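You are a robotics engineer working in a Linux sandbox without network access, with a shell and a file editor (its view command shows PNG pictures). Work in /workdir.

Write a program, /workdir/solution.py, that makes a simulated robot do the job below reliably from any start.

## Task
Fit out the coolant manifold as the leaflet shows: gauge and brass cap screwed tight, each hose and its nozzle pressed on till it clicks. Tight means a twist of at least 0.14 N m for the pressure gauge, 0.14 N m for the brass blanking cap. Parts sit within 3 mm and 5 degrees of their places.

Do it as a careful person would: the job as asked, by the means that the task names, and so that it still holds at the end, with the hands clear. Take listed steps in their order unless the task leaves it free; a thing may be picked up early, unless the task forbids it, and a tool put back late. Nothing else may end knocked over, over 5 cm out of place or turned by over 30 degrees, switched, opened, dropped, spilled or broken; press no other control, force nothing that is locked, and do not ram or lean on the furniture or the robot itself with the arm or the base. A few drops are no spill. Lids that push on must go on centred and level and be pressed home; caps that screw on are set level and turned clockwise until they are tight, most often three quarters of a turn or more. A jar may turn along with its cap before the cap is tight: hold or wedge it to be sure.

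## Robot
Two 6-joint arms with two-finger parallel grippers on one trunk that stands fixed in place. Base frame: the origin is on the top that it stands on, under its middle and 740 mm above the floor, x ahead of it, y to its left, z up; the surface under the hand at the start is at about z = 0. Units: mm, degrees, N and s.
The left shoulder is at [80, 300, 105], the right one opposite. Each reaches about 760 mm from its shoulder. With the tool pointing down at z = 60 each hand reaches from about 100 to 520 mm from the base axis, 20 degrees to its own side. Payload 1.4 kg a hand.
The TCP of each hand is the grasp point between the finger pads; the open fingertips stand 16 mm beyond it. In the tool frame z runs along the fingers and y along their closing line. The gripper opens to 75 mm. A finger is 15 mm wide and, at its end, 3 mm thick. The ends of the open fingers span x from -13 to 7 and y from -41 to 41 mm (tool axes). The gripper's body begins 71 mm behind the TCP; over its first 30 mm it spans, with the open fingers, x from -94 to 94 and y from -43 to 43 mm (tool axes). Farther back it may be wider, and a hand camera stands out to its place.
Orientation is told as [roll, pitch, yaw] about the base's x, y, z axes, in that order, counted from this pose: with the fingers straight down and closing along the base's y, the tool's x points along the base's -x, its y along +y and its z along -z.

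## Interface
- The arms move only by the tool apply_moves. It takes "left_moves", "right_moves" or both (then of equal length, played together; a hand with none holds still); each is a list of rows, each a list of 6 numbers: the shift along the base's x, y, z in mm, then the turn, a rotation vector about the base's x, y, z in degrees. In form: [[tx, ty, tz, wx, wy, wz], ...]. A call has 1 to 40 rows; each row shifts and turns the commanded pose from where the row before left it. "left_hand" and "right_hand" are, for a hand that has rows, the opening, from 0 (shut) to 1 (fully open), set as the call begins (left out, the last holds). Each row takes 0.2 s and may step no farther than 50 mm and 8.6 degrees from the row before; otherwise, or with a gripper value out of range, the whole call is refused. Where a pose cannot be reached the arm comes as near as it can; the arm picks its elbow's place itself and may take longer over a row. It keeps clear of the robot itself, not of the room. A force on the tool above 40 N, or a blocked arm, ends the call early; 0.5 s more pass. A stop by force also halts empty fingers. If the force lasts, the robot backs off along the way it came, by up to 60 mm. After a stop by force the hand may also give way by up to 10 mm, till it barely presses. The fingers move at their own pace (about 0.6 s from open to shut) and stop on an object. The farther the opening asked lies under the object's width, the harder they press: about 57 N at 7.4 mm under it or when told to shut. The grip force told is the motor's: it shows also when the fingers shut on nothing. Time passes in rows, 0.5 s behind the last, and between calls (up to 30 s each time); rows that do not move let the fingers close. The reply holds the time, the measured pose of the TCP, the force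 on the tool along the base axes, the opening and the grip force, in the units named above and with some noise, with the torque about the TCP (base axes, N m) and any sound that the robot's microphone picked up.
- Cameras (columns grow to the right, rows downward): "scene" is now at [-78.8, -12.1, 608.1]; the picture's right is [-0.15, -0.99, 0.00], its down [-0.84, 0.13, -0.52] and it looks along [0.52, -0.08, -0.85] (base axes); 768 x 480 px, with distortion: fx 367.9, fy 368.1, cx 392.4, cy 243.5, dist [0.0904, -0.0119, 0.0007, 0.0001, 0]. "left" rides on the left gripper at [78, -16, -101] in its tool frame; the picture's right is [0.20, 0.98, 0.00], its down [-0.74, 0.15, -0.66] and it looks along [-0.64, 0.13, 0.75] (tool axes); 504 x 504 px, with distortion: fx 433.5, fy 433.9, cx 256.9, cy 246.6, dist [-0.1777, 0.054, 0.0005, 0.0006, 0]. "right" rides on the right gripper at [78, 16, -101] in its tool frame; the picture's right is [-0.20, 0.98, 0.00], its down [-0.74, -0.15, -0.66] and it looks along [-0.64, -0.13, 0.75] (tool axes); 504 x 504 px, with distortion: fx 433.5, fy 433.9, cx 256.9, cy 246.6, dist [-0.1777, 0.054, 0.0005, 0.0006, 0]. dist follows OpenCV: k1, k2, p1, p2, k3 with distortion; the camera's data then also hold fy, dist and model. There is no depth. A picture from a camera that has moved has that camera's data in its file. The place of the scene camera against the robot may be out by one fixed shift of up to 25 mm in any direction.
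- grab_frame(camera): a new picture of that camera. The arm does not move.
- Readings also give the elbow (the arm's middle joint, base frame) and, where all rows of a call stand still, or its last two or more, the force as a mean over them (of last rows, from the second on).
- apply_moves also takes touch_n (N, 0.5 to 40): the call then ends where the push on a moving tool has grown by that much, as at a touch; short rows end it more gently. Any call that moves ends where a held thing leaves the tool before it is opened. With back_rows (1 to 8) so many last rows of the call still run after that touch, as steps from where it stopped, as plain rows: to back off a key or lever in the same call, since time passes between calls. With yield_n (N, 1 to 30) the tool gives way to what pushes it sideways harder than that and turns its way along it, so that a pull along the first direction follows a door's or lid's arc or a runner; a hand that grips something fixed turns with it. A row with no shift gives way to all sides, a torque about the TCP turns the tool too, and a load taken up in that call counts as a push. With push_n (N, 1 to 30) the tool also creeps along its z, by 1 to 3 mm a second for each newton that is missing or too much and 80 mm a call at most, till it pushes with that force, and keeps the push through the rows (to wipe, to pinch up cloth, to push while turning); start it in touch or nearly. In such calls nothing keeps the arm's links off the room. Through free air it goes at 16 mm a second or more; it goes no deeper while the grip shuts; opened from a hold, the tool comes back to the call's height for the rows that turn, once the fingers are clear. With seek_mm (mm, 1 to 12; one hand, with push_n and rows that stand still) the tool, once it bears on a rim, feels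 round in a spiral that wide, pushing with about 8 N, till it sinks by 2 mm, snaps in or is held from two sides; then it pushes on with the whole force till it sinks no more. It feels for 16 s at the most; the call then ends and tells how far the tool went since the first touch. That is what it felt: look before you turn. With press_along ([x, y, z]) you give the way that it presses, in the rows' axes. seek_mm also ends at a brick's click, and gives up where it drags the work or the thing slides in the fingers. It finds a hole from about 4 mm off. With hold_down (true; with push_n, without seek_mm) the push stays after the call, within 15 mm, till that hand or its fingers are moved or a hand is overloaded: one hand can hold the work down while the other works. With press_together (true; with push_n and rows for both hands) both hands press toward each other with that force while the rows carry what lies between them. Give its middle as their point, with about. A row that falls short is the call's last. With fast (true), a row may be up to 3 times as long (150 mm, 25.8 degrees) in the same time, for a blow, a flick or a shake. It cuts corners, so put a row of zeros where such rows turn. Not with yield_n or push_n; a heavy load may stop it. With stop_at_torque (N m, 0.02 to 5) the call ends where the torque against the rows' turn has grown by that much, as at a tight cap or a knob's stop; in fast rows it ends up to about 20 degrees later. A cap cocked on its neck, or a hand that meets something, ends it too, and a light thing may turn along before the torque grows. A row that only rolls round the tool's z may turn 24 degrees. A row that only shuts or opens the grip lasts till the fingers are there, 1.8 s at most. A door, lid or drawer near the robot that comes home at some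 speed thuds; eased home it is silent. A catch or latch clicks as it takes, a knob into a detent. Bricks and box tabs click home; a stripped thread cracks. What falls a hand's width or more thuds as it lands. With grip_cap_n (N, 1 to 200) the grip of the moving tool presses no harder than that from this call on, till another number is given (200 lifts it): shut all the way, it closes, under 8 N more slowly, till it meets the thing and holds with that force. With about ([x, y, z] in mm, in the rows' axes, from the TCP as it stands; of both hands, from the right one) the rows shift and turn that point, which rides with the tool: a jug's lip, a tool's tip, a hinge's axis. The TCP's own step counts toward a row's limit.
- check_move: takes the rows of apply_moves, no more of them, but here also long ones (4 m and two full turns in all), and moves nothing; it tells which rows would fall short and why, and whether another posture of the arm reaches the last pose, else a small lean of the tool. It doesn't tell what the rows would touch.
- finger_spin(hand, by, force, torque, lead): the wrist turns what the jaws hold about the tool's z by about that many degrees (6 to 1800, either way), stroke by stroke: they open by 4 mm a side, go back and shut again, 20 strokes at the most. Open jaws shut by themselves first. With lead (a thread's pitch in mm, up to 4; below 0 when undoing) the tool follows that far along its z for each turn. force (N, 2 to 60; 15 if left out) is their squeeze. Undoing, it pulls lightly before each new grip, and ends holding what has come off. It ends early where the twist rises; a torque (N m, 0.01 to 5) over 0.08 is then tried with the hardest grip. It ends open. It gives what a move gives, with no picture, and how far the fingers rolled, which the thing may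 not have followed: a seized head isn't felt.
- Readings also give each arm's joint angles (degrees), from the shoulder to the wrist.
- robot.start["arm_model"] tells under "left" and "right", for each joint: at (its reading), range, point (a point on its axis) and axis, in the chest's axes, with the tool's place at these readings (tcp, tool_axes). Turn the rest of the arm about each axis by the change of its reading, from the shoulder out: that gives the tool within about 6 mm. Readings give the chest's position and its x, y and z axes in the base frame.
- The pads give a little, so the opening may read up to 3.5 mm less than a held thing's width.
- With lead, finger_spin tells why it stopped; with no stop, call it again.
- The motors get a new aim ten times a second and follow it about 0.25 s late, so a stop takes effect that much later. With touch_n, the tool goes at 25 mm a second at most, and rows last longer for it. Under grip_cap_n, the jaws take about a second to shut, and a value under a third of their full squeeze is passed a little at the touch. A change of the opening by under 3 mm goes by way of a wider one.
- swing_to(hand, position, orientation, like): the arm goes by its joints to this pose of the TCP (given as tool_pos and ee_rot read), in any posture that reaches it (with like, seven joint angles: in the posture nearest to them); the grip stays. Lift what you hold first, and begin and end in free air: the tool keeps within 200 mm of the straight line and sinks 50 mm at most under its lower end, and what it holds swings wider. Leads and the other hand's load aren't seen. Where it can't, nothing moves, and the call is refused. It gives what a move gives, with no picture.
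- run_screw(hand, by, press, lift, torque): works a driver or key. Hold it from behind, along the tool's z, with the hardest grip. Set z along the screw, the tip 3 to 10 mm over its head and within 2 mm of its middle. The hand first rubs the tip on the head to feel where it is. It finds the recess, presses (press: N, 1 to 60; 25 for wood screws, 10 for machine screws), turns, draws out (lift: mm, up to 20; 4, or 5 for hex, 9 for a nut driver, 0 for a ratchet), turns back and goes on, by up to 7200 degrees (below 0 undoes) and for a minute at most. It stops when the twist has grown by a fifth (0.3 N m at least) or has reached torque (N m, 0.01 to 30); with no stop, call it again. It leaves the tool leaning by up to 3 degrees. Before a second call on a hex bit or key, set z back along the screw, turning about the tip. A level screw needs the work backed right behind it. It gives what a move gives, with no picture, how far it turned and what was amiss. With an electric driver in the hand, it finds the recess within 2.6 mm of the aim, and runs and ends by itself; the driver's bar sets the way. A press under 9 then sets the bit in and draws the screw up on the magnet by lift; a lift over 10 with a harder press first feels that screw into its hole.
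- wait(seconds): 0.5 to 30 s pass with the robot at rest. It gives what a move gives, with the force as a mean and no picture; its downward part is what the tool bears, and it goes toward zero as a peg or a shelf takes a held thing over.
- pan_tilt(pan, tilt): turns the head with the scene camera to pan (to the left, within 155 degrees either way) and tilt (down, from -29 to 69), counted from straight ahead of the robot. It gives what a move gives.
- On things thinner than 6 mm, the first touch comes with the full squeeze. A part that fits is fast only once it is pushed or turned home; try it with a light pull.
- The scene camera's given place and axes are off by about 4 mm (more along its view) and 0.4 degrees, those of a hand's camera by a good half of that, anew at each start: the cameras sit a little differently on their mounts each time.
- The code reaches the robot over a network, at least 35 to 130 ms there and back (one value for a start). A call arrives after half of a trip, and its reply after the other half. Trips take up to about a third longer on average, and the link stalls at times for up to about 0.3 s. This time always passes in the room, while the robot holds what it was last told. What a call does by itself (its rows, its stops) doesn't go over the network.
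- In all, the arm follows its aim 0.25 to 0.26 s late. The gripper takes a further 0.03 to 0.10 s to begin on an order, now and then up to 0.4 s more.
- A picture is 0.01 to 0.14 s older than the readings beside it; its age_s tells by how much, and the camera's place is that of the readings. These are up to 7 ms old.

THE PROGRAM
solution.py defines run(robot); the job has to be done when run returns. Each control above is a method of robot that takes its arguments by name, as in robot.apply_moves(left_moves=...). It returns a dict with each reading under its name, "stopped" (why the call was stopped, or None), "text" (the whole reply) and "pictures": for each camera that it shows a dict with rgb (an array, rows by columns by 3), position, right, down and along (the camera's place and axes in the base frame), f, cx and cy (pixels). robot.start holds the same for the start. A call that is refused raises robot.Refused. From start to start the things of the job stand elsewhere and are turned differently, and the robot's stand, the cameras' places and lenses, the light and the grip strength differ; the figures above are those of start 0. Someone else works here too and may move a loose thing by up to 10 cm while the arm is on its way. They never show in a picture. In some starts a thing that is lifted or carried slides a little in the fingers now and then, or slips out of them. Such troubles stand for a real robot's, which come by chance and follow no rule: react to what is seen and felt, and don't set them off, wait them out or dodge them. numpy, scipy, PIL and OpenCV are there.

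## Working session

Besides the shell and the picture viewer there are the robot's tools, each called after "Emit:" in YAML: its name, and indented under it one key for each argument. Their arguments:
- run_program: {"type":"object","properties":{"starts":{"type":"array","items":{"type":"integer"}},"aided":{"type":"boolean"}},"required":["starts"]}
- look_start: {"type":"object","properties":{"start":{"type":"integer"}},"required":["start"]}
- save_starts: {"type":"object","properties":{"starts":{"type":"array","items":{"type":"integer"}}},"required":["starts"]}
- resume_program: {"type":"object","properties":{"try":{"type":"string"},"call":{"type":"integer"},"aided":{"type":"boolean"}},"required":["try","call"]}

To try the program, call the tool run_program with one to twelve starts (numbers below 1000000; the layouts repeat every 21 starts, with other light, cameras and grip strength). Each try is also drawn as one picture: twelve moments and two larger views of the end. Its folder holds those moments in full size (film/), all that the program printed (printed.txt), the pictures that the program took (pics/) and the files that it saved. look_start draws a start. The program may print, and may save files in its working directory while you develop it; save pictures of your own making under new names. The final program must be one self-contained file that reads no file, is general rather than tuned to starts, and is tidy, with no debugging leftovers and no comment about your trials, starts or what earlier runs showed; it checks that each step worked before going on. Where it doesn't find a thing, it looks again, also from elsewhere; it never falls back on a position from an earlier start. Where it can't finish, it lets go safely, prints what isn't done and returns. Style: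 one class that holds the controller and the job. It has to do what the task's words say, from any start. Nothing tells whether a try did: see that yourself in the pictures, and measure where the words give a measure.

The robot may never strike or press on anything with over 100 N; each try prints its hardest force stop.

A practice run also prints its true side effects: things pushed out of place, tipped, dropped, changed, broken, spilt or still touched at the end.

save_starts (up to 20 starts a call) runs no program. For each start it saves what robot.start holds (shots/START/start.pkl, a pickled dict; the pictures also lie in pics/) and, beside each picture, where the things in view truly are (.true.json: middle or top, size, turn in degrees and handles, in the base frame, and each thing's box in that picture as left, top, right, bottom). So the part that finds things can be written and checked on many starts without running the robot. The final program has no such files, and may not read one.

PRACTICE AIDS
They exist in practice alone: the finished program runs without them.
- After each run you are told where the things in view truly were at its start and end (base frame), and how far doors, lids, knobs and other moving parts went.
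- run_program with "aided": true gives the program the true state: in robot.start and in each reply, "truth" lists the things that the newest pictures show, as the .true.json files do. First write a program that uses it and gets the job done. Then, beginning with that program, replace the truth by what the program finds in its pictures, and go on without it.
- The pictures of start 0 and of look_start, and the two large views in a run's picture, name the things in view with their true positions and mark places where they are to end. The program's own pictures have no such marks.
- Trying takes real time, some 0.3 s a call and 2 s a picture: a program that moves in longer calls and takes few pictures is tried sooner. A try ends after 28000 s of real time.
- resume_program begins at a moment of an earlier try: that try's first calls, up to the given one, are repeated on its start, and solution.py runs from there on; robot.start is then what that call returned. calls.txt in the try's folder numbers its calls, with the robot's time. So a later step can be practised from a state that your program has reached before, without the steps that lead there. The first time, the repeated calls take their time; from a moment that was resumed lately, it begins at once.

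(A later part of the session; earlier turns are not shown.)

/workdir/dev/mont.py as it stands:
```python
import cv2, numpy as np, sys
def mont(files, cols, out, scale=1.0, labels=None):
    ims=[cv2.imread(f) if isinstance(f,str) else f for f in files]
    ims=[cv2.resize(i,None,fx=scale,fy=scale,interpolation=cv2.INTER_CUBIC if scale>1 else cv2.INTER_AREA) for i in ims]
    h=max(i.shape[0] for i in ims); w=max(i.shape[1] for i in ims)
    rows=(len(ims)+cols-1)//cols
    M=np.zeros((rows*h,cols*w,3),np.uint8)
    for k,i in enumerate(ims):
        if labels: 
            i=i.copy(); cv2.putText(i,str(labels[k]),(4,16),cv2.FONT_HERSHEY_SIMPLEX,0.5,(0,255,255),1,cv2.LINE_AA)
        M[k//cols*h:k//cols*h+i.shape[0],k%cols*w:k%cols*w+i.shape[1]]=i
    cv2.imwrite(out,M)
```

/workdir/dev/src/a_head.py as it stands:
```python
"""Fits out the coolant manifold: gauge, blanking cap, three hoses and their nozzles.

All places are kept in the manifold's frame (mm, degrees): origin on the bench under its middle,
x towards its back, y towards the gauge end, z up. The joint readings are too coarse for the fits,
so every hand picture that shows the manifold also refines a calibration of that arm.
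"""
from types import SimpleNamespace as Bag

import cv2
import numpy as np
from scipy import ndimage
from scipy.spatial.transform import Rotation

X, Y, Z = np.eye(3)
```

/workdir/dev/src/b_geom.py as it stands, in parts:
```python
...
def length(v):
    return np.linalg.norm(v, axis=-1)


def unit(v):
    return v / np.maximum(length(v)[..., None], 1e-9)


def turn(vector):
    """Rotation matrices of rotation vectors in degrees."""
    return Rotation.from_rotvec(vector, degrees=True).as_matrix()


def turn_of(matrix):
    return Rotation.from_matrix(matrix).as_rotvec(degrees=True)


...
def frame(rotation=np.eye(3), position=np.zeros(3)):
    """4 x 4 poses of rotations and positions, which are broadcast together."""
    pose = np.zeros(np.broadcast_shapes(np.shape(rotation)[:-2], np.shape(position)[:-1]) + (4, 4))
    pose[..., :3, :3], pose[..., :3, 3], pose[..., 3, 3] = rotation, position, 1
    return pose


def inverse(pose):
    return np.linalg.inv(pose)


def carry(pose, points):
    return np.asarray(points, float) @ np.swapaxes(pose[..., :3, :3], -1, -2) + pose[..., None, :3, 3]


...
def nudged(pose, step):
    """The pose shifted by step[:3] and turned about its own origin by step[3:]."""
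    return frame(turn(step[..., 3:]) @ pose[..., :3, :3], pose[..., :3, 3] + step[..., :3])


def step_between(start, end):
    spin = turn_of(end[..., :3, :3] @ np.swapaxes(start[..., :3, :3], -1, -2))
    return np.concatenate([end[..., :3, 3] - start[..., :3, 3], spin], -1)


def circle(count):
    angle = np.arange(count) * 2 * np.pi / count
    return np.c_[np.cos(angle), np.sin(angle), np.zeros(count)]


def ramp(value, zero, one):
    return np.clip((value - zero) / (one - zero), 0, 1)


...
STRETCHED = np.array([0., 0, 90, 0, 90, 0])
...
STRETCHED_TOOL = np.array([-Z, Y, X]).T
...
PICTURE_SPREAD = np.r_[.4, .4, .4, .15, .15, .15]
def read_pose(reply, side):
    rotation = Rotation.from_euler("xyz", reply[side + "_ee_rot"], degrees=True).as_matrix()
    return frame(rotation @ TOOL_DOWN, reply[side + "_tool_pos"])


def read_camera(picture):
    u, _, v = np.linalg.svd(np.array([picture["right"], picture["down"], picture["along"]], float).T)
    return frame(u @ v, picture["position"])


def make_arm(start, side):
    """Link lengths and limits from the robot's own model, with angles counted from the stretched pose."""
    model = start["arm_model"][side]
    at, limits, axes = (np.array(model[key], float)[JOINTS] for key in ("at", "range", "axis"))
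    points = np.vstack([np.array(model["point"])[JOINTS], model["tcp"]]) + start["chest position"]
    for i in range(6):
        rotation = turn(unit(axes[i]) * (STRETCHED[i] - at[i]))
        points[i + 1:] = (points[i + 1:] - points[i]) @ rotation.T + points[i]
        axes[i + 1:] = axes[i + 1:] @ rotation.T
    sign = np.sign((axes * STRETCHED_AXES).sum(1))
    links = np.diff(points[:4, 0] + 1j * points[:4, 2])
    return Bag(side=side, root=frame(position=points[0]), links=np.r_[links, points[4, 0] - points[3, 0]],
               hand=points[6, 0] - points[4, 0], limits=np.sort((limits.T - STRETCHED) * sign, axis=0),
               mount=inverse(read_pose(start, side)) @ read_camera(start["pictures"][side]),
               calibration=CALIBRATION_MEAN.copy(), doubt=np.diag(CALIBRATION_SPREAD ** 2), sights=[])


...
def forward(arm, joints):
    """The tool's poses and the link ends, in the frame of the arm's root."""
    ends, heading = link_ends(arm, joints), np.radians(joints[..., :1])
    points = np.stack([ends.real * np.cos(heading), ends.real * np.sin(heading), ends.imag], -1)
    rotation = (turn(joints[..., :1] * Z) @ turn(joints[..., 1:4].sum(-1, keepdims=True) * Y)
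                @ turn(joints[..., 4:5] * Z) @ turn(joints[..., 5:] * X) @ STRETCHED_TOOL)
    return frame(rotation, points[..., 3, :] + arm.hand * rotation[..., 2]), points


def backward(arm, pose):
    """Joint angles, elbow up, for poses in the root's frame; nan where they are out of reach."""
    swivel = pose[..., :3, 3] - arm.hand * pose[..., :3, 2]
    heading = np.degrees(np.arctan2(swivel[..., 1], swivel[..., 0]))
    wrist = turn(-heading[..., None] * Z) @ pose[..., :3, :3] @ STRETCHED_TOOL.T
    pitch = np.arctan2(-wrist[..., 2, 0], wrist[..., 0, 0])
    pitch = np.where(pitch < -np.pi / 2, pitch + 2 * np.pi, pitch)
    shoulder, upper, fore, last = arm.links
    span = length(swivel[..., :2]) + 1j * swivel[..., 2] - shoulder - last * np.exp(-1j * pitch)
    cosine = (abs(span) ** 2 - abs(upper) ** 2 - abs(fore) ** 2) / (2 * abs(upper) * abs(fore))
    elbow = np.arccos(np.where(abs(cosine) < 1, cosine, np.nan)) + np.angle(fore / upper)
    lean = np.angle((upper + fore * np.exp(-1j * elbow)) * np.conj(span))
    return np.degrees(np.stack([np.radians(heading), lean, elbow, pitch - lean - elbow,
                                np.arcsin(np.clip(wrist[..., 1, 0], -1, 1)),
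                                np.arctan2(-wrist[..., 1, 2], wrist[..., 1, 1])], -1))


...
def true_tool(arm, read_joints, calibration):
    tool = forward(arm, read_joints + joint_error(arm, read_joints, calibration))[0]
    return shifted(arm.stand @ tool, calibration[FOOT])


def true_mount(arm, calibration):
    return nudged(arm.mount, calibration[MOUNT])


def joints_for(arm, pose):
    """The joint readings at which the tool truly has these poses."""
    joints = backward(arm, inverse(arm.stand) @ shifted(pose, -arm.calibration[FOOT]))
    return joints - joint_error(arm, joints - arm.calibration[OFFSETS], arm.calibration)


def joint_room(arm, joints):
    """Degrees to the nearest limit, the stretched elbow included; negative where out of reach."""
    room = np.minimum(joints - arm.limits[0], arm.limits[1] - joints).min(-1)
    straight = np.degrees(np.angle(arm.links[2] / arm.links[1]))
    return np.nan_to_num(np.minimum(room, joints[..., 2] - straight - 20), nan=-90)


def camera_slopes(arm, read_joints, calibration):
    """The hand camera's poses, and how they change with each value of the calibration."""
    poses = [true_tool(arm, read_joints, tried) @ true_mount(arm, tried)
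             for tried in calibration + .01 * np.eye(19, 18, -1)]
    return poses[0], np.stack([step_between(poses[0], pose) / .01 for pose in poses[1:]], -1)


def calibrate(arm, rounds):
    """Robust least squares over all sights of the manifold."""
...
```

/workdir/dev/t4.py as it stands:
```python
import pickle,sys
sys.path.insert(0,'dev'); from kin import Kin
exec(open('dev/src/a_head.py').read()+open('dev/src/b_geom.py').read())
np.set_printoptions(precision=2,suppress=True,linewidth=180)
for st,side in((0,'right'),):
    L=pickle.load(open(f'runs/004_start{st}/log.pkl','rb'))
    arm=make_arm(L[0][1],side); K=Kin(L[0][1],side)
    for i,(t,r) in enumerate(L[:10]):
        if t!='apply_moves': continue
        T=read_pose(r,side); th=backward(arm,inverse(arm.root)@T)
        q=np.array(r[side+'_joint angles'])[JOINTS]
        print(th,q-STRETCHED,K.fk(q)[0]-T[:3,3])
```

```bash
cd /workdir; python3 - <<'E'
s=open('dev/src/b_geom.py').read()
s=s.replace("""hand=points[6, 0] - points[4, 0], limits=np.sort((limits.T - STRETCHED) * sign, axis=0),
""","""hand=(points[6] - [points[4, 0], *points[5, 1:]]) @ STRETCHED_TOOL,
               limits=np.sort((limits.T - STRETCHED) * sign, axis=0),
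""")
s=s.replace("points[..., 3, :] + arm.hand * rotation[..., 2]","points[..., 3, :] + rotation @ arm.hand")
s=s.replace("pose[..., :3, 3] - arm.hand * pose[..., :3, 2]","pose[..., :3, 3] - pose[..., :3, :3] @ arm.hand")
open('dev/src/b_geom.py','w').write(s)
E
python3 dev/t4.py
cat > dev/src/c_things.py <<'E'

# ---------------------------------------------------------------- the things

def hose_profile(joints):
    top = 23 + 14 * joints
    ribs = [point for z in range(0, 14 * joints, 14) for point in ((8.5, z + 10), (7, z + 13), (8.4, z + 14))]
    return [(8.4, 0), *ribs, (8.5, top - 11), (5, top - 9), (6, top - 6.5), (5.8, top - 3.5), (3.6, top)]


def make_part(name, colour, profile, seat):
    """A turned part: its outline as (radius, height) from the foot up, and its foot's place when fitted."""
    profile = np.array(profile, float)
    return Bag(name=name, colour=colour, profile=profile, radius=profile[:, 0].max(), height=profile[-1, 1],
               seat=np.array([0, *seat], float))


GAUGE = make_part("pressure gauge", "white", [(12, 0), (12, 14), (20, 14.1), (20, 34)], (100, 34))
CAP = make_part("brass blanking cap", "brass", [(12.4, 0), (13, .8), (13, 15.2), (12.2, 16)], (-100, 34))
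LONG_HOSE = make_part("long hose", "blue", hose_profile(6), (0, 37))
MEDIUM_HOSE = make_part("medium hose", "blue", hose_profile(4), (42, 37))
SHORT_HOSE = make_part("short hose", "blue", hose_profile(2), (-42, 37))
NEEDLE = make_part("needle nozzle", "orange", [(8.5, 0), (8.5, 14), (3, 19), (1.8, 40)], (0, 135))
SHOWER = make_part("shower nozzle", "orange", [(8.5, 0), (8.5, 15), (13, 24), (13, 32)], (42, 107))
WIDE = make_part("wide nozzle", "orange", [(8.5, 0), (8.5, 14), (6.3, 22), (6.3, 28)], (-42, 79))
PARTS = [GAUGE, CAP, LONG_HOSE, MEDIUM_HOSE, SHORT_HOSE, NEEDLE, SHOWER, WIDE]
DIAL_RADIUS = 18.4
MANIFOLD = np.array([19.83, 121.7, 30.])
SPIGOTS = np.array([[0, y, 45.] for y in (-42, 0, 42)])
NIPPLES = np.array([[0, y, 41.45] for y in (-100, 100)])

E
cat > dev/src/d_vision.py <<'E'

# ---------------------------------------------------------------- pictures

def make_view(picture, pose):
    """The picture, balanced on the green of the bench, with a soft map for each colour of the job."""
    rgb = picture["rgb"].astype(np.float32)
    some = rgb[::4, ::4].reshape(-1, 3) + 4
    red, blue = np.log(some[:, 0] / some[:, 1]), np.log(some[:, 2] / some[:, 1])
    bench = (abs(red + .275) < .225) & (abs(blue + .185) < .215) & (red + blue < -.2) & (some[:, 1] > 45)
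    if bench.sum() > 300:
        cast = np.exp([-.21 - np.median(red[bench]), 0, -.16 - np.median(blue[bench])])
        rgb *= (cast * 110 / np.median(some[bench, 1])).astype(np.float32)
    soft = cv2.GaussianBlur(rgb, (0, 0), .6) + 5
    red, blue, light = np.log(soft[..., 0] / soft[..., 1]), np.log(soft[..., 2] / soft[..., 1]), np.log(soft.mean(2))
    maps = dict(bench=ramp(red, -.03, -.12) * ramp(red, -.6, -.45) * ramp(blue, .02, -.06) * ramp(blue, -.5, -.35),
                blue=ramp(blue, .2, .4) * ramp(red, -.25, -.45),
                orange=ramp(red, .38, .52) * ramp(blue, -.25, -.45),
                brass=ramp(blue, -.4, -.65) * ramp(red, .52, .38) * ramp(red, -.15, -.05),
                white=ramp(light, 4.5, 4.9) * ramp(abs(blue), .45, .25) * ramp(abs(red), .2, .12),
                dark=5.5 - light, light=light - 3)
    return Bag(rgb=rgb, maps=maps, pose=pose, dist=np.array(picture["dist"], float), hidden=np.zeros_like(light),
               lens=np.array([[picture["f"], 0, picture["cx"]], [0, picture["fy"], picture["cy"]], [0, 0, 1]]))


def to_pixels(view, points):
    """Pixels of points given in the camera's frame."""
    x, y = np.moveaxis(points[..., :2] / np.maximum(points[..., 2:], 1), -1, 0)
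    k1, k2, p1, p2, k3 = view.dist
    r2 = np.minimum(x * x + y * y, 3)
    gain = 1 + r2 * (k1 + r2 * (k2 + r2 * k3))
    bent = np.stack([x * gain + 2 * p1 * x * y + p2 * (r2 + 2 * x * x),
                     y * gain + p1 * (r2 + 2 * y * y) + 2 * p2 * x * y], -1)
    return np.clip(bent * view.lens.diagonal()[:2] + view.lens[:2, 2], -5000, 5000)


def project(view, points):
    return to_pixels(view, (points - view.pose[:3, 3]) @ view.pose[:3, :3])


def at_height(view, pixels, height):
    """Where the rays through these pixels meet a level plane."""
    flat = cv2.undistortPoints(np.array(pixels, float).reshape(-1, 1, 2), view.lens, view.dist)[:, 0]
    rays = np.c_[flat, np.ones(len(flat))] @ view.pose[:3, :3].T
    return view.pose[:3, 3] + rays * (height - view.pose[2, 3]) / np.minimum(rays[:, 2:], -1e-3)


def sample(image, pixels, outside=0):
    grid = pixels.astype(np.float32).reshape(-1, pixels.shape[-2], 2)
    if not grid.size:
        return np.zeros(pixels.shape[:-1] + image.shape[2:], np.float32)
    values = cv2.remap(image, grid, None, cv2.INTER_LINEAR, borderMode=cv2.BORDER_CONSTANT, borderValue=outside)
    return values.reshape(pixels.shape[:-1] + image.shape[2:])


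# ---------------------------------------------------------------- edge models
# An edge group is (map inside, map outside or None, least contrast, rows of point + tangent + outward).

def line_edge(a, b, outward, count):
    a, b = np.array(a, float), np.array(b, float)
    points = a + (b - a) * (np.arange(count)[:, None] + .5) / count
    return np.c_[points, np.tile(unit(b - a), (count, 1)), np.tile(outward, (count, 1))]


def ring_edge(centre, radius, count):
    outward = circle(count)
    return np.c_[centre + radius * outward, np.cross(Z, outward), outward]


def prism_outline(corners, bottom, top, eye, counts):
    edges = []
    for a, b, count in zip(corners, np.roll(corners, -1, 0), counts):
        outward = unit(np.cross(b - a, Z))
        near = (eye - a) @ outward > 0
        height = Z * (bottom if near else top)
        edges.append(line_edge(a + height, b + height, outward + (-Z if near else Z), count))
    return np.vstack(edges)


def manifold_edges(eye):
    wide, long, high = MANIFOLD
    body = np.array([[-wide, -long, 0], [wide, -long, 0], [wide, long, 0], [-wide, long, 0]])
    nuts = [prism_outline(10.16 * circle(6) + spigot * Y, high, 36.85, eye, [3] * 6) for spigot in SPIGOTS]
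    bores = [ring_edge(spigot, 2.78, 12) for spigot in SPIGOTS] + [ring_edge(nipple, 3.32, 12) for nipple in NIPPLES]
    groups = [("brass", "bench", .5, prism_outline(body, 1.25, high, eye, [8, 50, 8, 50])),
              ("orange", None, .5, np.vstack(nuts)), ("dark", None, .25, np.vstack(bores))]
    if eye[0] < -60:
        label = np.array([[-wide, y, z] for y, z in ((-42.1, 8.8), (42.1, 8.8), (42.1, 21), (-42.1, 21))])
        sides = zip(label, np.roll(label, -1, 0), (-Z, Y, Z, -Y), (20, 3, 20, 3))
        groups.append(("white", "brass", .3, np.vstack([line_edge(*side) for side in sides])))
    return groups


def behind_part(part, eye, points):
    """Which points the eye cannot see for the part; all in the part's frame."""
    rays = unit(points - eye)
    nearest = ((Z * part.height / 2 - eye) * rays).sum(1)
    reach = np.hypot(part.height / 2, part.radius)
    distance = nearest[:, None] + np.linspace(-reach, reach, 60)
    probes = eye + rays[:, None] * distance[..., None]
    inside = length(probes[..., :2]) < np.interp(probes[..., 2], part.profile[:, 1], part.profile[:, 0], 0, 0)
    return inside, distance < length(points - eye)[:, None]


def part_outline(part, eye):
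    """The outline of a turned part as seen from the eye, in the part's frame."""
    profile = np.vstack([[0, 0], part.profile, [0, part.height]])
    along = np.diff(profile, axis=0)
    normals = unit(along[:, ::-1] * [1, -1])
    radial, bearing, rows = circle(40), np.arctan2(eye[1], eye[0]), []
    facing = normals[:, :1] * (radial @ eye - profile[:-1, :1]) + normals[:, 1:] * (eye[2] - profile[:-1, 1:]) > 0
    for i, (radius, height) in enumerate(part.profile):
        outward = radial[facing[i] != facing[i + 1]]
        points = radius * outward + height * Z
        tangent = np.cross(Z, outward)
        normal = unit(np.cross(tangent, points - eye))
        mean = normals[i] + normals[i + 1]
        normal *= np.sign((normal * (mean[0] * outward + mean[1] * Z)).sum(1))[:, None]
        rows.append(np.c_[points, tangent, normal])
    for (radius, height), step, normal in zip(profile, along, normals):
        cosine = (radius - normal[1] * (eye[2] - height) / max(normal[0], 1e-6)) / max(length(eye[:2]), 1e-6)
        for angle in bearing + np.arccos(cosine) * np.array([1, -1]) if abs(cosine) < 1 else ():
            outward = np.array([np.cos(angle), np.sin(angle), 0])
            foot = radius * outward + height * Z
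            rows.append(line_edge(foot, foot + step[0] * outward + step[1] * Z, normal[0] * outward + normal[1] * Z,
                                  int(length(step) / 2 + 1)))
    rows = np.vstack(rows)
    return rows[~behind_part(part, eye, rows[:, :3] + .3 * rows[:, 6:])[0].any(1)]


def part_edges(part, eye):
    if part is GAUGE:
        return [("light", None, .4, ring_edge(Z * part.height, DIAL_RADIUS, 60))]
    return [(part.colour, None, .45, part_outline(part, eye))]


def find_edges(view, pixels, normals, inside, outside, reach):
    """Along each normal: the offset of the strongest step out of the inside colour, and its contrast."""
    offsets = np.arange(-reach - 3, reach + 3.01, .5)
    lines = pixels[:, None] + normals[:, None] * offsets[:, None]

    def before_and_after(name):
        means = ndimage.uniform_filter1d(sample(view.maps[name], lines), 5, axis=1)
        return means[:, 2:-10], means[:, 10:-2]

    contrast = np.subtract(*before_and_after(inside))
    if outside:
        contrast = np.minimum(contrast, before_and_after(outside)[1])
    best = np.argmax(contrast * (1 - .3 * (offsets[6:-6] / reach) ** 2), 1)
    offset, steps = offsets[6 + best], np.arange(-2.5, 2.51, .5)
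    for _ in range(2):
        colours = sample(view.rgb, pixels[:, None] + normals[:, None] * (offset[:, None] + steps)[..., None])
        colours -= colours[:, -2:].mean(1, keepdims=True)
        step = colours[:, :2].mean(1, keepdims=True)
        share = np.clip((colours * step).sum(2) / ((step * step).sum(2) + 1e-3), 0, 1)
        slope = np.diff(share, axis=1).clip(max=0) ** 2 + 1e-9
        offset = offset + np.clip(slope @ (steps[1:] - .25) / slope.sum(1), -1, 1)
    return offset, contrast[np.arange(len(best)), best]


def match_edges(view, groups, in_camera, reach):
    """Model points with the pixel and normal of the edge found for each, and how many were in sight."""
    matches, in_sight = [np.zeros((0, 7))], 0
    for inside, outside, least, rows in groups:
        pixels, ahead, out = (to_pixels(view, carry(in_camera, rows[:, :3] + .1 * way))
                              for way in (0, rows[:, 3:6], rows[:, 6:]))
        normals = unit(ahead - pixels)[:, ::-1] * [1, -1]
        normals *= np.where(((out - pixels) * normals).sum(1) < 0, -1, 1)[:, None]
        clear = sample(view.hidden, pixels[:, None] + 4 * circle(4)[:, :2], 1).max(1, initial=0) < .5
        if clear.any():
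            offset, contrast = find_edges(view, pixels[clear], normals[clear], inside, outside, reach)
            found = pixels[clear] + normals[clear] * offset[:, None]
            matches.append(np.c_[rows[clear, :3], found, normals[clear]][contrast > least])
            in_sight += clear.sum()
    return np.vstack(matches), in_sight


def fit_edges(view, edges, in_camera, pose, weight, reaches, start=None):
    """Moves a pose, held to its first value by weight, till the model's edges lie on the picture's.

    in_camera(pose) places the model in the camera's frame; edges(eye) gives its edge groups.
    """
    prior, pose = pose, pose if start is None else start
    nudges = .01 * np.eye(7, 6, -1)
    for reach in reaches:
        placed = in_camera(pose)
        matches, in_sight = match_edges(view, edges(inverse(placed)[:3, 3]), placed, reach)
        for _ in range(3):
            pixels = to_pixels(view, carry(in_camera(nudged(pose, nudges)), matches[:, :3]))
            miss = ((pixels - matches[:, 3:5]) * matches[:, 5:]).sum(-1)
            slopes = (miss[1:] - miss[0]) / .01
            weighted = slopes / (1 + (miss[0] * 4 / reach) ** 2) / max(reach / 2, 1) ** 2
            pull = weighted @ miss[0] + weight @ step_between(prior, pose)
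            pose = nudged(pose, -np.linalg.solve(weighted @ slopes.T + weight, pull))
    good = int((abs(miss[0]) < 1).sum())
    return Bag(pose=pose, weight=weighted @ slopes.T, good=good, share=good / max(in_sight, 1), matches=matches)


def loosened(weight, spread):
    """The weight of a measurement that has this much more scatter."""
    return weight @ np.linalg.inv(np.eye(6) + np.diag(np.square(spread)) @ weight)


def aim_at_manifold(view, span):
    """The camera's pose, turned by up to span pixels so that the manifold's colours fall into place."""
    along = np.arange(-115, 116, 10.)
    clues = [([[x, y, z] for y in along for x, z in ((-14, 30), (14, 30), (-19, 5))], "brass", 1),
             ([[x, spigot[1] + y, 37] for spigot in SPIGOTS for x in (-5, 0, 5) for y in (-5, 0, 5)], "orange", 2),
             ([[x, y, z] for y in along for x, z in ((27, 30), (-27, 0))], "brass", -1),
             ([[x, y, 30] for x in (-10, 0, 10) for y in (-130, 130)], "brass", -2)]
    steps = np.linspace(-span, span, 41)
    shifts = np.stack(np.meshgrid(steps, steps), -1).reshape(-1, 1, 2)
    tried = []
    for roll in np.linspace(-1, 1, 5) * span / 16:
        pose = view.pose @ frame(turn(roll * Z))
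        scores = sum(gain * sample(view.maps[name], to_pixels(view, carry(inverse(pose), points)) + shifts).sum(1)
                     for points, name, gain in clues)
        right, down = np.degrees(shifts[scores.argmax(), 0] / view.lens[0, 0])
        tried.append((scores.max(), pose @ frame(turn([down, -right, 0]))))
    return max(tried, key=lambda entry: entry[0])[1]


def find_manifold(view):
    """The manifold's pose in a scene picture: three orange spigots in a row on a brass bar; or None."""
    labels, count = ndimage.label(view.maps["orange"] > .5)
    if count < 3:
        return None
    spots = at_height(view, np.array(ndimage.center_of_mass(labels > 0, labels, range(1, count + 1)))[:, ::-1], 38)
    best, best_share = None, .45
    for i, j in np.argwhere(abs(length(spots[:, None] - spots) - 84) < 10):
        middle, along = (spots[i] + spots[j]) / 2 * [1, 1, 0], unit(spots[i] - spots[j])
        pose = frame(np.c_[np.cross(along, Z), along, Z], middle)
        if length(spots - middle - 38 * Z).min() < 8 and carry(inverse(pose), [view.pose[:3, 3]])[0, 0] < 0:
            top = carry(pose, [[x, y, 30] for x in (-14, 14) for y in range(-115, 116, 10)])
            share = sample(view.maps["brass"], project(view, top)).mean()
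            if share > best_share:
                best, best_share = pose, share
    return best

E
cat > dev/build.sh <<'E'
cd /workdir; cat dev/src/[a-z]_*.py > dev/sol.py
E
sh dev/build.sh
cat > dev/t5.py <<'E'
import pickle,sys,time
sys.path.insert(0,'dev'); from sol import *
np.set_printoptions(precision=2,suppress=True,linewidth=180)
for st,side in((0,'right'),(14,'right'),(18,'right'),(17,'left')):
    L=pickle.load(open(f'runs/004_start{st}/log.pkl','rb'))
    S=L[0][1]; arm=make_arm(S,side); p=S['pictures']['scene']
    M=find_manifold(make_view(p,read_camera(p))); arm.stand=inverse(M)@arm.root; out=[]; t0=time.time(); poses={}
    for i,(t,r) in enumerate(L):
        if t!='grab_frame' or side not in r['pictures']: continue
        p=r['pictures'][side]; q=backward(arm,inverse(arm.root)@read_camera(p)@inverse(arm.mount))
        pose,J=camera_slopes(arm,q,arm.calibration); C=J@arm.doubt@J.T+np.diag(PICTURE_SPREAD**2)
        v=make_view(p,pose); span=min(100,15+8*np.sqrt(C[:3,:3].trace()/4+C[3:,3:].trace()*4))
        f=fit_edges(v,manifold_edges,inverse,pose,np.linalg.inv(C),(12,8,5,3,2,2),aim_at_manifold(v,span))
        out.append(step_between(pose,f.pose)); poses[i]=f.pose
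        if len(out)<5: print(i,round(span),f.good,round(f.share,2),out[-1])
        if f.good>60: arm.sights.append((q,f.pose,loosened(f.weight*2,PICTURE_SPREAD))); calibrate(arm,3 if len(arm.sights)<4 else 2)
    print(st,np.std(out[8:],0),len(arm.sights),time.time()-t0,'\n',arm.calibration,'\n',np.sqrt(arm.doubt.diagonal()))
    pickle.dump((poses,M),open(f'tmp/poses{st}.pkl','wb'))
E
python3 dev/t5.py
```

```text
[ 0.46  0.51  2.13 67.37 -0.23  0.62] [ 0.5  0.5  2.1 67.4  0.2  0.6] [-0.15  0.3   0.06]
[18.86 14.28 -1.87 82.5   2.08 99.92] [18.8 14.3 -1.9 82.5 -2.1 99.9] [ 0.17 -0.15 -0.03]
[ 30.78  -0.51  13.62  73.2  -12.66  -6.68] [30.8 -0.5 13.6 73.2 12.7 -6.6] [ 0.01  0.17 -0.03]
[ 18.71 -30.89  36.47  62.37   4.08 -10.45] [ 18.7 -30.9  36.5  62.4  -4.1 -10.5] [-0.26 -0.04 -0.25]
[  9.78 -18.48  18.62  81.63   0.23  14.53] [  9.9 -18.5  18.6  81.6  -0.2  14.6] [0.03 0.41 0.05]
3 100 197 0.89 [-5.98 15.63  4.04  0.08 -4.77  1.18]
5 41 215 0.81 [-0.38  2.4   0.04  0.19 -0.2  -0.05]
7 29 216 0.79 [-0.23 -0.07 -0.84  0.03 -0.21  0.04]
9 23 228 0.85 [-0.15 -0.02 -0.06  0.14 -0.19  0.05]
0 [0.21 0.3  0.16 0.07 0.13 0.11] 36 2.3598690032958984 
 [-11.13  13.44   0.14   0.28  -0.54   0.6   -4.64  -1.13  -0.86   0.57   0.23   0.24  -0.58  -0.55  -4.05   0.15  -0.19   0.01] 
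 [0.5  0.52 0.83 0.1  0.09 0.22 0.2  0.05 0.26 0.16 0.42 0.42 0.18 0.54 0.72 0.05 0.05 0.24]
3 100 199 0.77 [-4.4   4.92 -7.3  -3.81  0.02  3.94]
5 56 82 0.37 [11.93 40.75  8.88  0.26  1.46 -0.31]
7 28 37 0.15 [-1.09  0.42 -0.53 -0.14 -0.05  0.01]
9 27 105 0.4 [-0.4  -1.36  0.03 -0.17 -0.88  0.23]
14 [1.39 0.72 0.37 0.22 0.32 0.18] 26 2.1798934936523438 
 [21.32 26.34 -0.92  2.99 -2.89  3.29  2.08 -0.97 -1.51  0.51  0.09  0.25 -9.8  -1.7  -1.9   0.37 -0.68  0.  ] 
 [1.02 1.11 1.17 0.21 0.18 0.37 0.3  0.1  0.32 0.28 0.44 0.46 0.52 0.65 1.   0.1  0.08 0.24]
3 100 163 0.59 [-16.88 -10.89   0.54   0.93  -0.52   0.25]
5 31 141 0.71 [-1.55 -0.59  0.78  0.27  0.07  0.24]
7 30 231 0.84 [-2.48  0.62 -0.2   0.21 -0.04  0.13]
9 24 162 0.59 [-0.66 -0.56 -0.13 -0.26  0.21 -0.01]
18 [0.3  0.24 0.25 0.11 0.11 0.13] 36 2.214127779006958 
 [-17.68  -7.35  -1.06  -0.87  -0.49   0.7   -0.68   1.18  -1.45   0.39   0.06   0.55  -1.15  -0.38  -3.19   0.16  -0.18  -0.  ] 
 [0.5  0.48 0.89 0.11 0.09 0.24 0.21 0.05 0.26 0.18 0.42 0.43 0.19 0.54 0.69 0.05 0.05 0.24]
3 100 243 0.88 [-7.06 13.52 -3.23  1.94 -3.09  0.41]
5 36 262 0.96 [ 1.1  -2.19 -1.28  0.31  0.44 -0.07]
7 33 87 0.44 [ 1.31 -0.43  0.49  0.01  0.44 -0.23]
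9 24 218 0.79 [ 0.37 -0.16  0.11 -0.18 -0.22 -0.15]
17 [0.45 0.4  0.26 0.11 0.15 0.16] 36 2.2218799591064453 
 [-13.57  11.31  -2.19  -0.87  -0.28   0.35  -3.02   0.84  -0.87   0.68   0.42   0.64   0.55  -0.91  -0.9   -0.03  -0.31   0.02] 
 [0.48 0.5  0.87 0.1  0.09 0.26 0.24 0.06 0.26 0.18 0.4  0.42 0.2  0.56 0.74 0.06 0.05 0.24]
```

```bash
cd /workdir; cat > dev/exp.py <<'E'
import pickle,sys,time,os
from sol import *
np.set_printoptions(precision=1,suppress=True,linewidth=200)
def ori(yaw,tilt,spin=0): return turn(yaw*Z)@turn(-tilt*Y)@turn(spin*Z)@TOOL_DOWN
def P(p,yaw=0,tilt=0,spin=0): return frame(ori(yaw,tilt,spin),np.array(p,float))
class Exp:
    def __init__(s,robot,state=None):
        s.r=robot; s.last=robot.start; s.n=0; s.f=open('log.txt','w'); s.views={}; s.truth={}
        if state:
            s.arms,s.M,s.side,s.mem=pickle.load(open(state,'rb')); s.arm=s.arms[s.side]; return
        p=robot.start['pictures']['scene']; s.M=find_manifold(make_view(p,read_camera(p))); s.mem={}
        s.arms={a:make_arm(robot.start,a) for a in('left','right')}
        for a in s.arms.values(): a.stand=inverse(s.M)@a.root
        s.side='right' if s.M[1,3]<0 else 'left'; s.arm=s.arms[s.side]; s.note(robot.start)
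    def state(s,name): pickle.dump((s.arms,s.M,s.side,s.mem),open(name,'wb')); s.log('STATE',name,'call',s.n)
    def log(s,*a): print(*a,file=s.f,flush=True)
    def note(s,r):
        for t in r.get('truth',[]): s.truth[t['name']]=t
    def call(s,name,quiet=False,**k):
        r=getattr(s.r,name)(**k); s.n+=1; s.note(r)
        if 'right_tool_pos' in r:
            s.last=r; a=s.arm.side; T=s.tool()
            extra=[l for l in r['text'].split('\n') if not l.startswith(('left_','right_','chest','time_s','head')) and 'joints allow' not in l]
            if not quiet: s.log(s.n,name,r['time_s'],'p',T[:3,3],'r',turn_of(T[:3,:3]@TOOL_DOWN),'F',r[a+'_contact_force'],'M',r[a+'_moment'],'o',r[a+'_opening'],r[a+'_gripper_force'],r['stopped'] or '',extra or '')
        return r
    def q(s): return backward(s.arm,inverse(s.arm.root)@read_pose(s.last,s.arm.side))
    def tool(s): return true_tool(s.arm,s.q(),s.arm.calibration)
    def rows(s,rows,hand=None,**k):
        k[s.arm.side+'_moves']=np.array(rows,float).tolist()
        if hand is not None: k[s.arm.side+'_hand']=hand/75
        return s.call('apply_moves',**k)
    def go(s,T,step=40,still=0,joint=False,**k):
        a=s.arm; q=joints_for(a,T); assert joint_room(a,q)>0,q
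        A=read_pose(s.last,a.side); d=step_between(A,a.root@forward(a,q)[0])
        n=int(max(length(d[:3])/step,length(d[3:])/7))+1
        if joint:
            n=int(n*1.5)+2; Ts=a.root@forward(a,np.linspace(s.q(),q,n+1))[0]; rows=list(step_between(Ts[:-1],Ts[1:]))
        else: rows=[d/n]*n
        r=s.rows(rows+[np.zeros(6)]*still,**k); 
        if not k.get('quiet'): s.log('     miss',step_between(T,s.tool()))
        return r
    def settle(s,T,tol=.5,n=6):
        for i in range(n):
            if length(step_between(T,s.tool())[:3])<tol: break
            s.go(T,quiet=True)
        s.log('   settled',i,step_between(T,s.tool()))
    def look(s,name=None,cal=True,arm=None):
        arm=arm or s.arm; p=s.call('grab_frame',camera=arm.side)['pictures'][arm.side]
        q=backward(arm,inverse(arm.root)@read_camera(p)@inverse(arm.mount))
        pose,J=camera_slopes(arm,q,arm.calibration); v=make_view(p,pose)
        if cal:
            C=J@arm.doubt@J.T+np.diag(PICTURE_SPREAD**2); span=min(100,8*np.sqrt(C[:3,:3].trace()/4+C[3:,3:].trace()*4))
            f=fit_edges(v,manifold_edges,inverse,pose,np.linalg.inv(C),(12,8,5,3,2,2) if span>15 else (5,3,2,2),aim_at_manifold(v,span) if span>15 else None)
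            s.log(s.n,'  look',round(span),f.good,round(f.share,2),step_between(pose,f.pose))
            if f.good>60:
                arm.sights.append((q,f.pose,loosened(f.weight*2,PICTURE_SPREAD))); calibrate(arm,3); v.pose=f.pose
        v.tool=v.pose@inverse(true_mount(arm,arm.calibration))
        s.views[name or s.n]=dict(p=p,pose=v.pose,tool=v.tool,other={a.side:true_tool(a,backward(a,inverse(a.root)@read_pose(s.last,a.side)),a.calibration) for a in s.arms.values()},opening=s.last[s.side+'_opening'],truth=dict(s.truth),n=s.n)
        return v
    def calib(s):
        for T in (P([-70,0,150],8,8),P([-20,50,110],40,-3),P([-20,-50,110],-30,0,-30),P([-110,0,110],10,28),P([-20,0,90],10,-8)):
            s.go(T,joint=True,quiet=True); s.look()
        s.log(s.arm.calibration)
    def where(s,name):
        t=s.truth[name]; c=carry(inverse(s.M),[t['centre']])[0]+s.arm.calibration[FOOT]; c[2]=t['foot_top_z'][0]; return c
    def fit(s,v,part,pose,spread=(3,3,1,1,1,1),reaches=(12,8,5,3,2,2)):
        f=fit_edges(v,lambda e:part_edges(part,e),lambda T:inverse(v.pose)@T,pose,np.diag(np.array(spread,float)**-2),reaches)
        s.log('     fit',part.name,f.good,round(f.share,2),f.pose[:3,3],np.degrees(f.pose[:2,2])); return f.pose
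    def save(s): pickle.dump(s.views,open('views.pkl','wb'))
E
cat > solution.py <<'E'
import sys; sys.path.insert(0,'/workdir/dev')
from exp import *
def run(robot):
    e=Exp(robot); e.calib(); e.state('s1.pkl')
    T=P([-60,0,100],0,20); e.go(T)
    for i in range(3): e.call('wait',seconds=.5)
    for i in range(5): e.go(T)
    e.log('small steps')
    for d in (X,Y,Z):
        for sg in (1,-1):
            for i in range(6): e.rows([np.r_[sg*d,0,0,0]],quiet=True); e.log(sg*d,step_between(T,e.tool()))
    e.log('targets')
    rng=np.random.default_rng(0)
    for k in range(4):
        T=P(np.array([-60,0,100])+rng.uniform(-8,8,3),0,20*(k%2))
        for i in range(5): e.go(T,quiet=True); e.log(k,i,step_between(T,e.tool()))
    e.go(P([-70,60,130],0,0),joint=True)
    R=e.arm; e.arm=e.arms['left']; e.arm.calibration[FOOT]=R.calibration[FOOT]
    e.go(P([-80,330,230],-60,40),joint=True);
    e.go(P([-100,250,190],-60,25),joint=True); e.look()
    e.go(P([-90,230,170],-55,25),joint=True); e.look()
    e.go(P([-100,240,190],-70,45),joint=True); e.look('h0')
    Lf=e.arm; e.arm=R
    for i,(T,o) in enumerate(((P([-70,60,130],20,0),75),(P([-70,60,130],20,0),20),(P([-70,60,130],110,0),20),(P([-70,60,130],110,0),75),(P([-70,60,130],-70,0),75),(P([-70,60,130],-70,0),0))):
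        e.go(T,joint=True,hand=o,still=4); e.look(f'own{i}'); e.look(f'h{i+1}',arm=Lf)
    e.save()
E
```

```text
(no output)
```

Emit:
run_program:
  starts: [0]
  aided: true

```text
start 0: the program crashed; ended at 95 s after 96 calls; force stops 0; side effects: none; picture: runs/005_start0/film.png
truly, at the start (base frame, mm): pressure gauge middle [188.0, -225.0, 17.0], turned 12.0 degrees; brass blanking cap middle [420.0, -483.0, 8.0], turned -177.0 degrees; long coolant hose middle [432.0, 16.0, 63.0], turned -67.0 degrees; medium coolant hose middle [383.0, -5.0, 49.0], turned -67.0 degrees; short coolant hose middle [399.0, -161.0, 25.0], turned 22.0 degrees; needle nozzle middle [420.0, -353.0, 20.0], turned 165.0 degrees; shower nozzle middle [306.0, -199.0, 16.0], turned 20.0 degrees; wide nozzle middle [198.0, -289.0, 14.0], turned 86.0 degrees; yellow collet middle [419.0, 182.0, 23.0], turned -90.0 degrees; blue collet middle [363.0, 182.0, 23.0], turned -90.0 degrees; blue collet middle [307.0, 182.0, 23.0], turned -90.0 degrees; knurled collet nut middle [255.0, 289.0, 11.0], turned -90.0 degrees; nozzle peg board middle [340.0, -425.0, 9.0], turned -90.0 degrees; ball stylus middle [419.0, 128.0, 47.0], turned -90.0 degrees; spot drill middle [363.0, 128.0, 43.0], turned -90.0 degrees; collet block middle [335.0, 155.0, 9.0], turned -90.0 degrees
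truly, at the end (base frame, mm): pressure gauge middle [188.0, -225.0, 17.0], turned 12.0 degrees; brass blanking cap middle [420.0, -483.0, 8.0], turned -177.0 degrees; long coolant hose middle [432.0, 16.0, 63.0], turned -67.0 degrees; medium coolant hose middle [383.0, -5.0, 49.0], turned -67.0 degrees; short coolant hose middle [399.0, -161.0, 25.0], turned 22.0 degrees; needle nozzle middle [420.0, -353.0, 20.0], turned 165.0 degrees; shower nozzle middle [306.0, -199.0, 16.0], turned 20.0 degrees; wide nozzle middle [198.0, -289.0, 14.0], turned 86.0 degrees; edge finder middle [251.0, 128.0, 45.0], turned -90.0 degrees; engraving point middle [307.0, 128.0, 42.0], turned -90.0 degrees; hose peg board middle [358.0, -15.0, 9.0], turned -67.0 degrees; spot drill middle [363.0, 128.0, 43.0], turned -90.0 degrees; yellow collet middle [251.0, 182.0, 23.0], turned -90.0 degrees; blue collet middle [307.0, 182.0, 23.0], turned -90.0 degrees; collet block middle [335.0, 155.0, 9.0], turned -90.0 degrees; blue collet middle [363.0, 182.0, 23.0], turned -90.0 degrees
Traceback (most recent call last):
  File "solution.py", line 25, in run
    e.go(T,joint=True,hand=o,still=4); e.look(f'own{i}'); e.look(f'h{i+1}',arm=Lf)
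    ~~~~^^^^^^^^^^^^^^^^^^^^^^^^^^^^^
  File "/workdir/dev/exp.py", line 39, in go
    r=s.rows(rows+[np.zeros(6)]*still,**k);
  File "/workdir/dev/exp.py", line 31, in rows
    return s.call('apply_moves',**k)
           ~~~~~~^^^^^^^^^^^^^^^^^^^
  File "/workdir/dev/exp.py", line 20, in call
    r=getattr(s.r,name)(**k); s.n+=1; s.note(r)
Refused: the rows must be a list of 1 to 40 entries
```

```bash
cd /workdir; cat runs/005_start0/log.txt | cut -c1-200; python3 -c "
import sys,glob; sys.path.insert(0,'dev')
from mont import *
f=sorted(glob.glob('runs/005_start0/pics/*left.png'))[1:]
print(f)
mont(f[-6:],3,'tmp/a.png',1,[x[-13:] for x in f[-6:]])
"
```

```text
2   look 100 242 0.88 [-1.7 13.4 -3.4  0.6 -5.   0.9]
4   look 18 192 0.83 [ 0.9  0.1 -1.9  0.1 -0.3 -0. ]
6   look 15 98 0.74 [-0.3  0.4  0.  -0.1 -0.1  0.2]
8   look 10 218 0.79 [-0.6 -0.6 -1.1  0.1  0.1 -0. ]
10   look 7 215 0.82 [ 0.4  0.5 -0.4 -0.  -0.3  0.1]
[-13.4  12.2  -0.8   0.4  -0.1  -0.7  -4.2  -1.1  -0.8  -0.1   0.3   0.3   0.4  -1.8  -1.9   0.1  -0.1   0.1]
STATE s1.pkl call 10
11 apply_moves 19.1 p [-57.4  -0.5  99.8] r [  0.7 -19.9   0. ] F [0.4, 1.2, 0.6] M [0.02, -0.01, -0.01] o 75.0 0.1  
     miss [ 2.6 -0.5 -0.2  0.7  0.1  0.2]
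12 wait 20.1 p [-57.9  -0.7  99.2] r [  0.7 -19.7   0.1] F [0.2, 0.1, 0.1] M [0.03, 0.08, 0.0] o 75.0 0.1  
13 wait 21.2 p [-57.9  -0.7  99.2] r [  0.7 -19.7   0.1] F [0.6, 0.3, 0.2] M [-0.01, 0.02, 0.02] o 75.0 0.2  
14 wait 22.2 p [-57.8  -0.4  98.9] r [  0.7 -19.7   0.1] F [0.0, -0.2, 0.4] M [-0.02, 0.0, 0.01] o 75.0 0.2  
15 apply_moves 23.0 p [-59.7  -0.1 100.4] r [ -0.  -20.2  -0.2] F [0.1, 0.0, 0.6] M [-0.03, -0.02, 0.02] o 75.0 0.1  
     miss [ 0.3 -0.1  0.4 -0.  -0.2 -0.2]
16 apply_moves 23.8 p [-59.7  -0.1 100.4] r [ -0.  -20.2  -0.2] F [0.2, -0.1, 0.3] M [0.0, 0.02, 0.01] o 75.0 0.0  
     miss [ 0.3 -0.1  0.4 -0.  -0.2 -0.2]
17 apply_moves 24.5 p [-61.3   0.5 100.2] r [ -0.2 -19.8  -0. ] F [-1.3, -1.1, -1.3] M [-0.01, 0.0, 0.06] o 75.0 0.0  
     miss [-1.3  0.5  0.2 -0.2  0.2 -0.1]
18 apply_moves 25.3 p [-60.3  -0.2 100.2] r [ -0.1 -19.9  -0.1] F [0.0, 0.3, 0.9] M [0.03, 0.01, 0.01] o 75.0 0.0  
     miss [-0.3 -0.2  0.2 -0.1  0.1 -0.1]
19 apply_moves 26.0 p [-60.4  -0.1 100.2] r [ -0.2 -19.9   0.3] F [0.1, 1.2, 0.2] M [0.02, -0.01, 0.0] o 75.0 0.0  
     miss [-0.4 -0.1  0.2 -0.2  0.1  0.2]
small steps
[1. 0. 0.] [ 0.3 -0.4 -0.  -0.1 -0.   0.3]
[1. 0. 0.] [ 0.4 -0.5 -0.4 -0.2  0.1  0.2]
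[1. 0. 0.] [ 0.8 -0.9 -1.2 -0.3  0.3  0.2]
[1. 0. 0.] [ 2.2 -2.  -1.  -0.5  0.3  0.2]
[1. 0. 0.] [ 3.3 -2.1 -0.9 -0.5  0.3  0.2]
[1. 0. 0.] [ 4.4 -2.6 -1.4 -0.5  0.3  0.2]
[-1. -0. -0.] [ 4.4 -2.5 -1.4 -0.5  0.3  0.3]
[-1. -0. -0.] [ 4.3 -2.3 -1.4 -0.5  0.3  0.3]
[-1. -0. -0.] [ 3.9 -1.9 -0.6 -0.5  0.2  0.4]
[-1. -0. -0.] [ 3.5 -2.2  0.4 -0.4 -0.1  0.4]
[-1. -0. -0.] [ 3.4 -1.9  0.3 -0.4 -0.1  0.4]
[-1. -0. -0.] [ 2.4 -2.3  0.6 -0.4 -0.1  0.4]
[0. 1. 0.] [ 2.1 -1.5  0.7 -0.4 -0.1  0.4]
[0. 1. 0.] [ 1.1 -0.1  0.4 -0.3 -0.   0.4]
[0. 1. 0.] [ 0.8  1.1  0.3 -0.1 -0.   0.5]
[0. 1. 0.] [ 0.8  1.1  0.3 -0.1 -0.   0.5]
[0. 1. 0.] [ 0.2  3.  -0.2 -0.1  0.1  0.5]
[0. 1. 0.] [-0.1  4.5 -0.5  0.   0.2  0.5]
[-0. -1. -0.] [ 0.1  4.3 -0.3  0.   0.2  0.5]
[-0. -1. -0.] [ 0.5  3.1 -0.5 -0.1  0.2  0.4]
[-0. -1. -0.] [ 0.5  3.1 -0.5 -0.1  0.1  0.4]
[-0. -1. -0.] [ 0.8  1.9 -0.2 -0.1  0.2  0.3]
[-0. -1. -0.] [ 1.1  0.5  0.  -0.2  0.1  0.2]
[-0. -1. -0.] [ 1.3 -1.  -0.3 -0.3  0.1  0.2]
[0. 0. 1.] [ 1.2 -1.  -0.3 -0.3  0.1  0.2]
[0. 0. 1.] [ 0.2 -1.4  0.3 -0.3  0.3  0.2]
[0. 0. 1.] [ 0.3 -1.4  1.2 -0.3  0.3  0.2]
[0. 0. 1.] [-0.6 -1.5  2.3 -0.4  0.3  0.3]
[0. 0. 1.] [-0.6 -1.5  2.3 -0.4  0.3  0.3]
[0. 0. 1.] [-0.3 -1.3  3.4 -0.3  0.2  0.3]
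[-0. -0. -1.] [-0.3 -1.3  3.4 -0.3  0.2  0.3]
[-0. -0. -1.] [-0.1 -1.5  3.3 -0.4  0.3  0.3]
[-0. -0. -1.] [ 0.6 -1.4  3.2 -0.3  0.1  0.3]
[-0. -0. -1.] [ 0.6 -1.4  3.2 -0.3  0.1  0.3]
[-0. -0. -1.] [ 1.3 -1.4  2.6 -0.3 -0.   0.3]
[-0. -0. -1.] [ 0.8 -1.7  0.4 -0.3  0.1  0.3]
targets
0 0 [-2.2 -0.7 -1.1 -0.3  0.3 -0.1]
0 1 [ 0.8  0.  -0.2  0.2  0.   0. ]
0 2 [ 1.7 -1.2  0.   0.3 -0.1 -0.2]
0 3 [-0.2  1.8 -0.1 -0.  -0.   0. ]
0 4 [ 0.3  0.8 -0.2  0.  -0.1  0. ]
1 0 [ 0.9 -0.2  1.5  0.4  0.2  0.5]
1 1 [-1.9 -0.  -0.3 -0.4 -0.2 -0.3]
1 2 [-1.6 -0.5 -0.4 -0.3  0.  -0.3]
1 3 [-0.5 -0.5 -0.7  0.1  0.2  0.1]
1 4 [ 0.6 -0.2  0.6  0.  -0.1  0.2]
2 0 [-0.2  0.4  0.2  0.  -0.  -0.7]
2 1 [ 0.6 -0.2 -0.2 -0.1 -0.1  0.2]
2 2 [ 0.1  0.2 -0.  -0.2 -0.   0.2]
2 3 [-0.2  0.9  0.1  0.   0.1  0.3]
2 4 [ 0.5 -0.3 -0.1  0.2 -0.  -0.2]
3 0 [1.7 0.4 0.4 0.5 0.2 0.2]
3 1 [ 0.5  0.1  0.3 -0.1 -0.1 -0.1]
3 2 [ 0.6  0.1  0.4 -0.1 -0.1 -0.1]
3 3 [ 0.1 -0.7  0.1  0.  -0.1 -0.2]
3 4 [-0.3  0.4 -0.3 -0.  -0.1 -0.1]
76 apply_moves 72.1 p [-71.1  57.  130.2] r [-0.5  0.2  0. ] F [-2.7, -1.0, -2.1] M [-0.01, -0.04, -0.02] o 75.0 0.2  
     miss [-1.1 -3.   0.2 -0.5  0.2  0. ]
77 apply_moves 76.3 p [-79.4 330.9 229.2] r [-20.5 -36.1 -57.2] F [0.1, -0.2, 1.1] M [0.01, 0.01, 0.01] o 75.2 0.2  
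     miss [ 0.6  0.9 -0.8  0.3  0.   0.4]
78 apply_moves 78.1 p [-98.7 249.7 191. ] r [-13.8 -22.6 -59.5] F [-1.2, 1.3, -0.8] M [-0.05, 0.03, -0.01] o 75.2 0.2  
     miss [ 1.3 -0.3  1.  -0.5  0.2 -0.7]
79   look 100 150 0.54 [ 9.  -3.3  0.  -1.3  2.4  2.4]
80 apply_moves 79.3 p [-91.6 230.5 172.7] r [-12.1 -23.2 -54. ] F [0.0, 1.0, -0.5] M [0.03, 0.02, -0.04] o 75.2 0.0  
     miss [-1.6  0.5  2.7 -0.2 -0.1  0.1]
81   look 15 125 0.45 [ 1.2  0.2 -0.2  0.1  0.2 -0.1]
82 apply_moves 81.7 p [-101.   238.8  186.7] r [-27.  -38.9 -65.8] F [1.5, -0.5, 1.3] M [0.03, 0.03, -0.02] o 75.2 0.1  
     miss [-1.  -1.2 -3.3  0.3  0.2  0.4]
83   look 15 149 0.54 [ 1.3  0.7  1.2  0.2  0.1 -0.4]
84 apply_moves 84.4 p [-71.7  60.2 129.4] r [ 0.1  0.2 19.5] F [0.1, -0.2, -0.2] M [0.01, -0.01, 0.0] o 75.0 0.0  
     miss [-1.7  0.2 -0.6  0.1  0.2 -0.5]
85   look 6 190 0.78 [ 0.2 -0.2  0.  -0.2 -0.  -0.1]
86   look 10 152 0.55 [ 0.5  0.2  0.4  0.1  0.  -0.3]
87 apply_moves 86.6 p [-70.   60.2 129.5] r [ 0.1  0.2 20.2] F [-1.0, -0.5, -0.5] M [0.01, 0.0, -0.01] o 20.4 0.0  
     miss [ 0.   0.2 -0.5  0.1  0.2  0.2]
88   look 6 161 0.66 [-0.  -0.   0.1 -0.1  0.   0. ]
89   look 9 151 0.55 [ 0.2  0.1  0.3  0.1 -0.  -0.2]
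90 apply_moves 92.3 p [-68.6  60.5 129.6] r [  0.2   0.  110.2] F [0.9, -0.2, -0.2] M [0.05, -0.01, 0.0] o 20.4 0.1  
     miss [ 1.4  0.5 -0.4  0.1  0.2  0.2]
91   look 10 79 0.89 [-1.  -1.1 -0.3 -0.1  0.3 -0.1]
92   look 8 152 0.55 [ 0.1  0.1  0.2  0.1 -0.  -0.2]
93 apply_moves 94.5 p [-70.6  60.2 129.2] r [  0.1   0.2 110.5] F [0.8, 0.1, 0.0] M [-0.01, 0.02, 0.01] o 74.9 0.2  
     miss [-0.6  0.2 -0.8 -0.1  0.1  0.5]
94   look 8 78 0.89 [-0.3 -0.1 -0.2 -0.1  0.1 -0. ]
95   look 8 160 0.58 [ 0.   0.1  0.1  0.1 -0.1 -0.1]
['runs/005_start0/pics/091_left.png', 'runs/005_start0/pics/093_left.png', 'runs/005_start0/pics/096_left.png', 'runs/005_start0/pics/099_left.png', 'runs/005_start0/pics/102_left.png', 'runs/005_start0/pics/106_left.png', 'runs/005_start0/pics/109_left.png']
```

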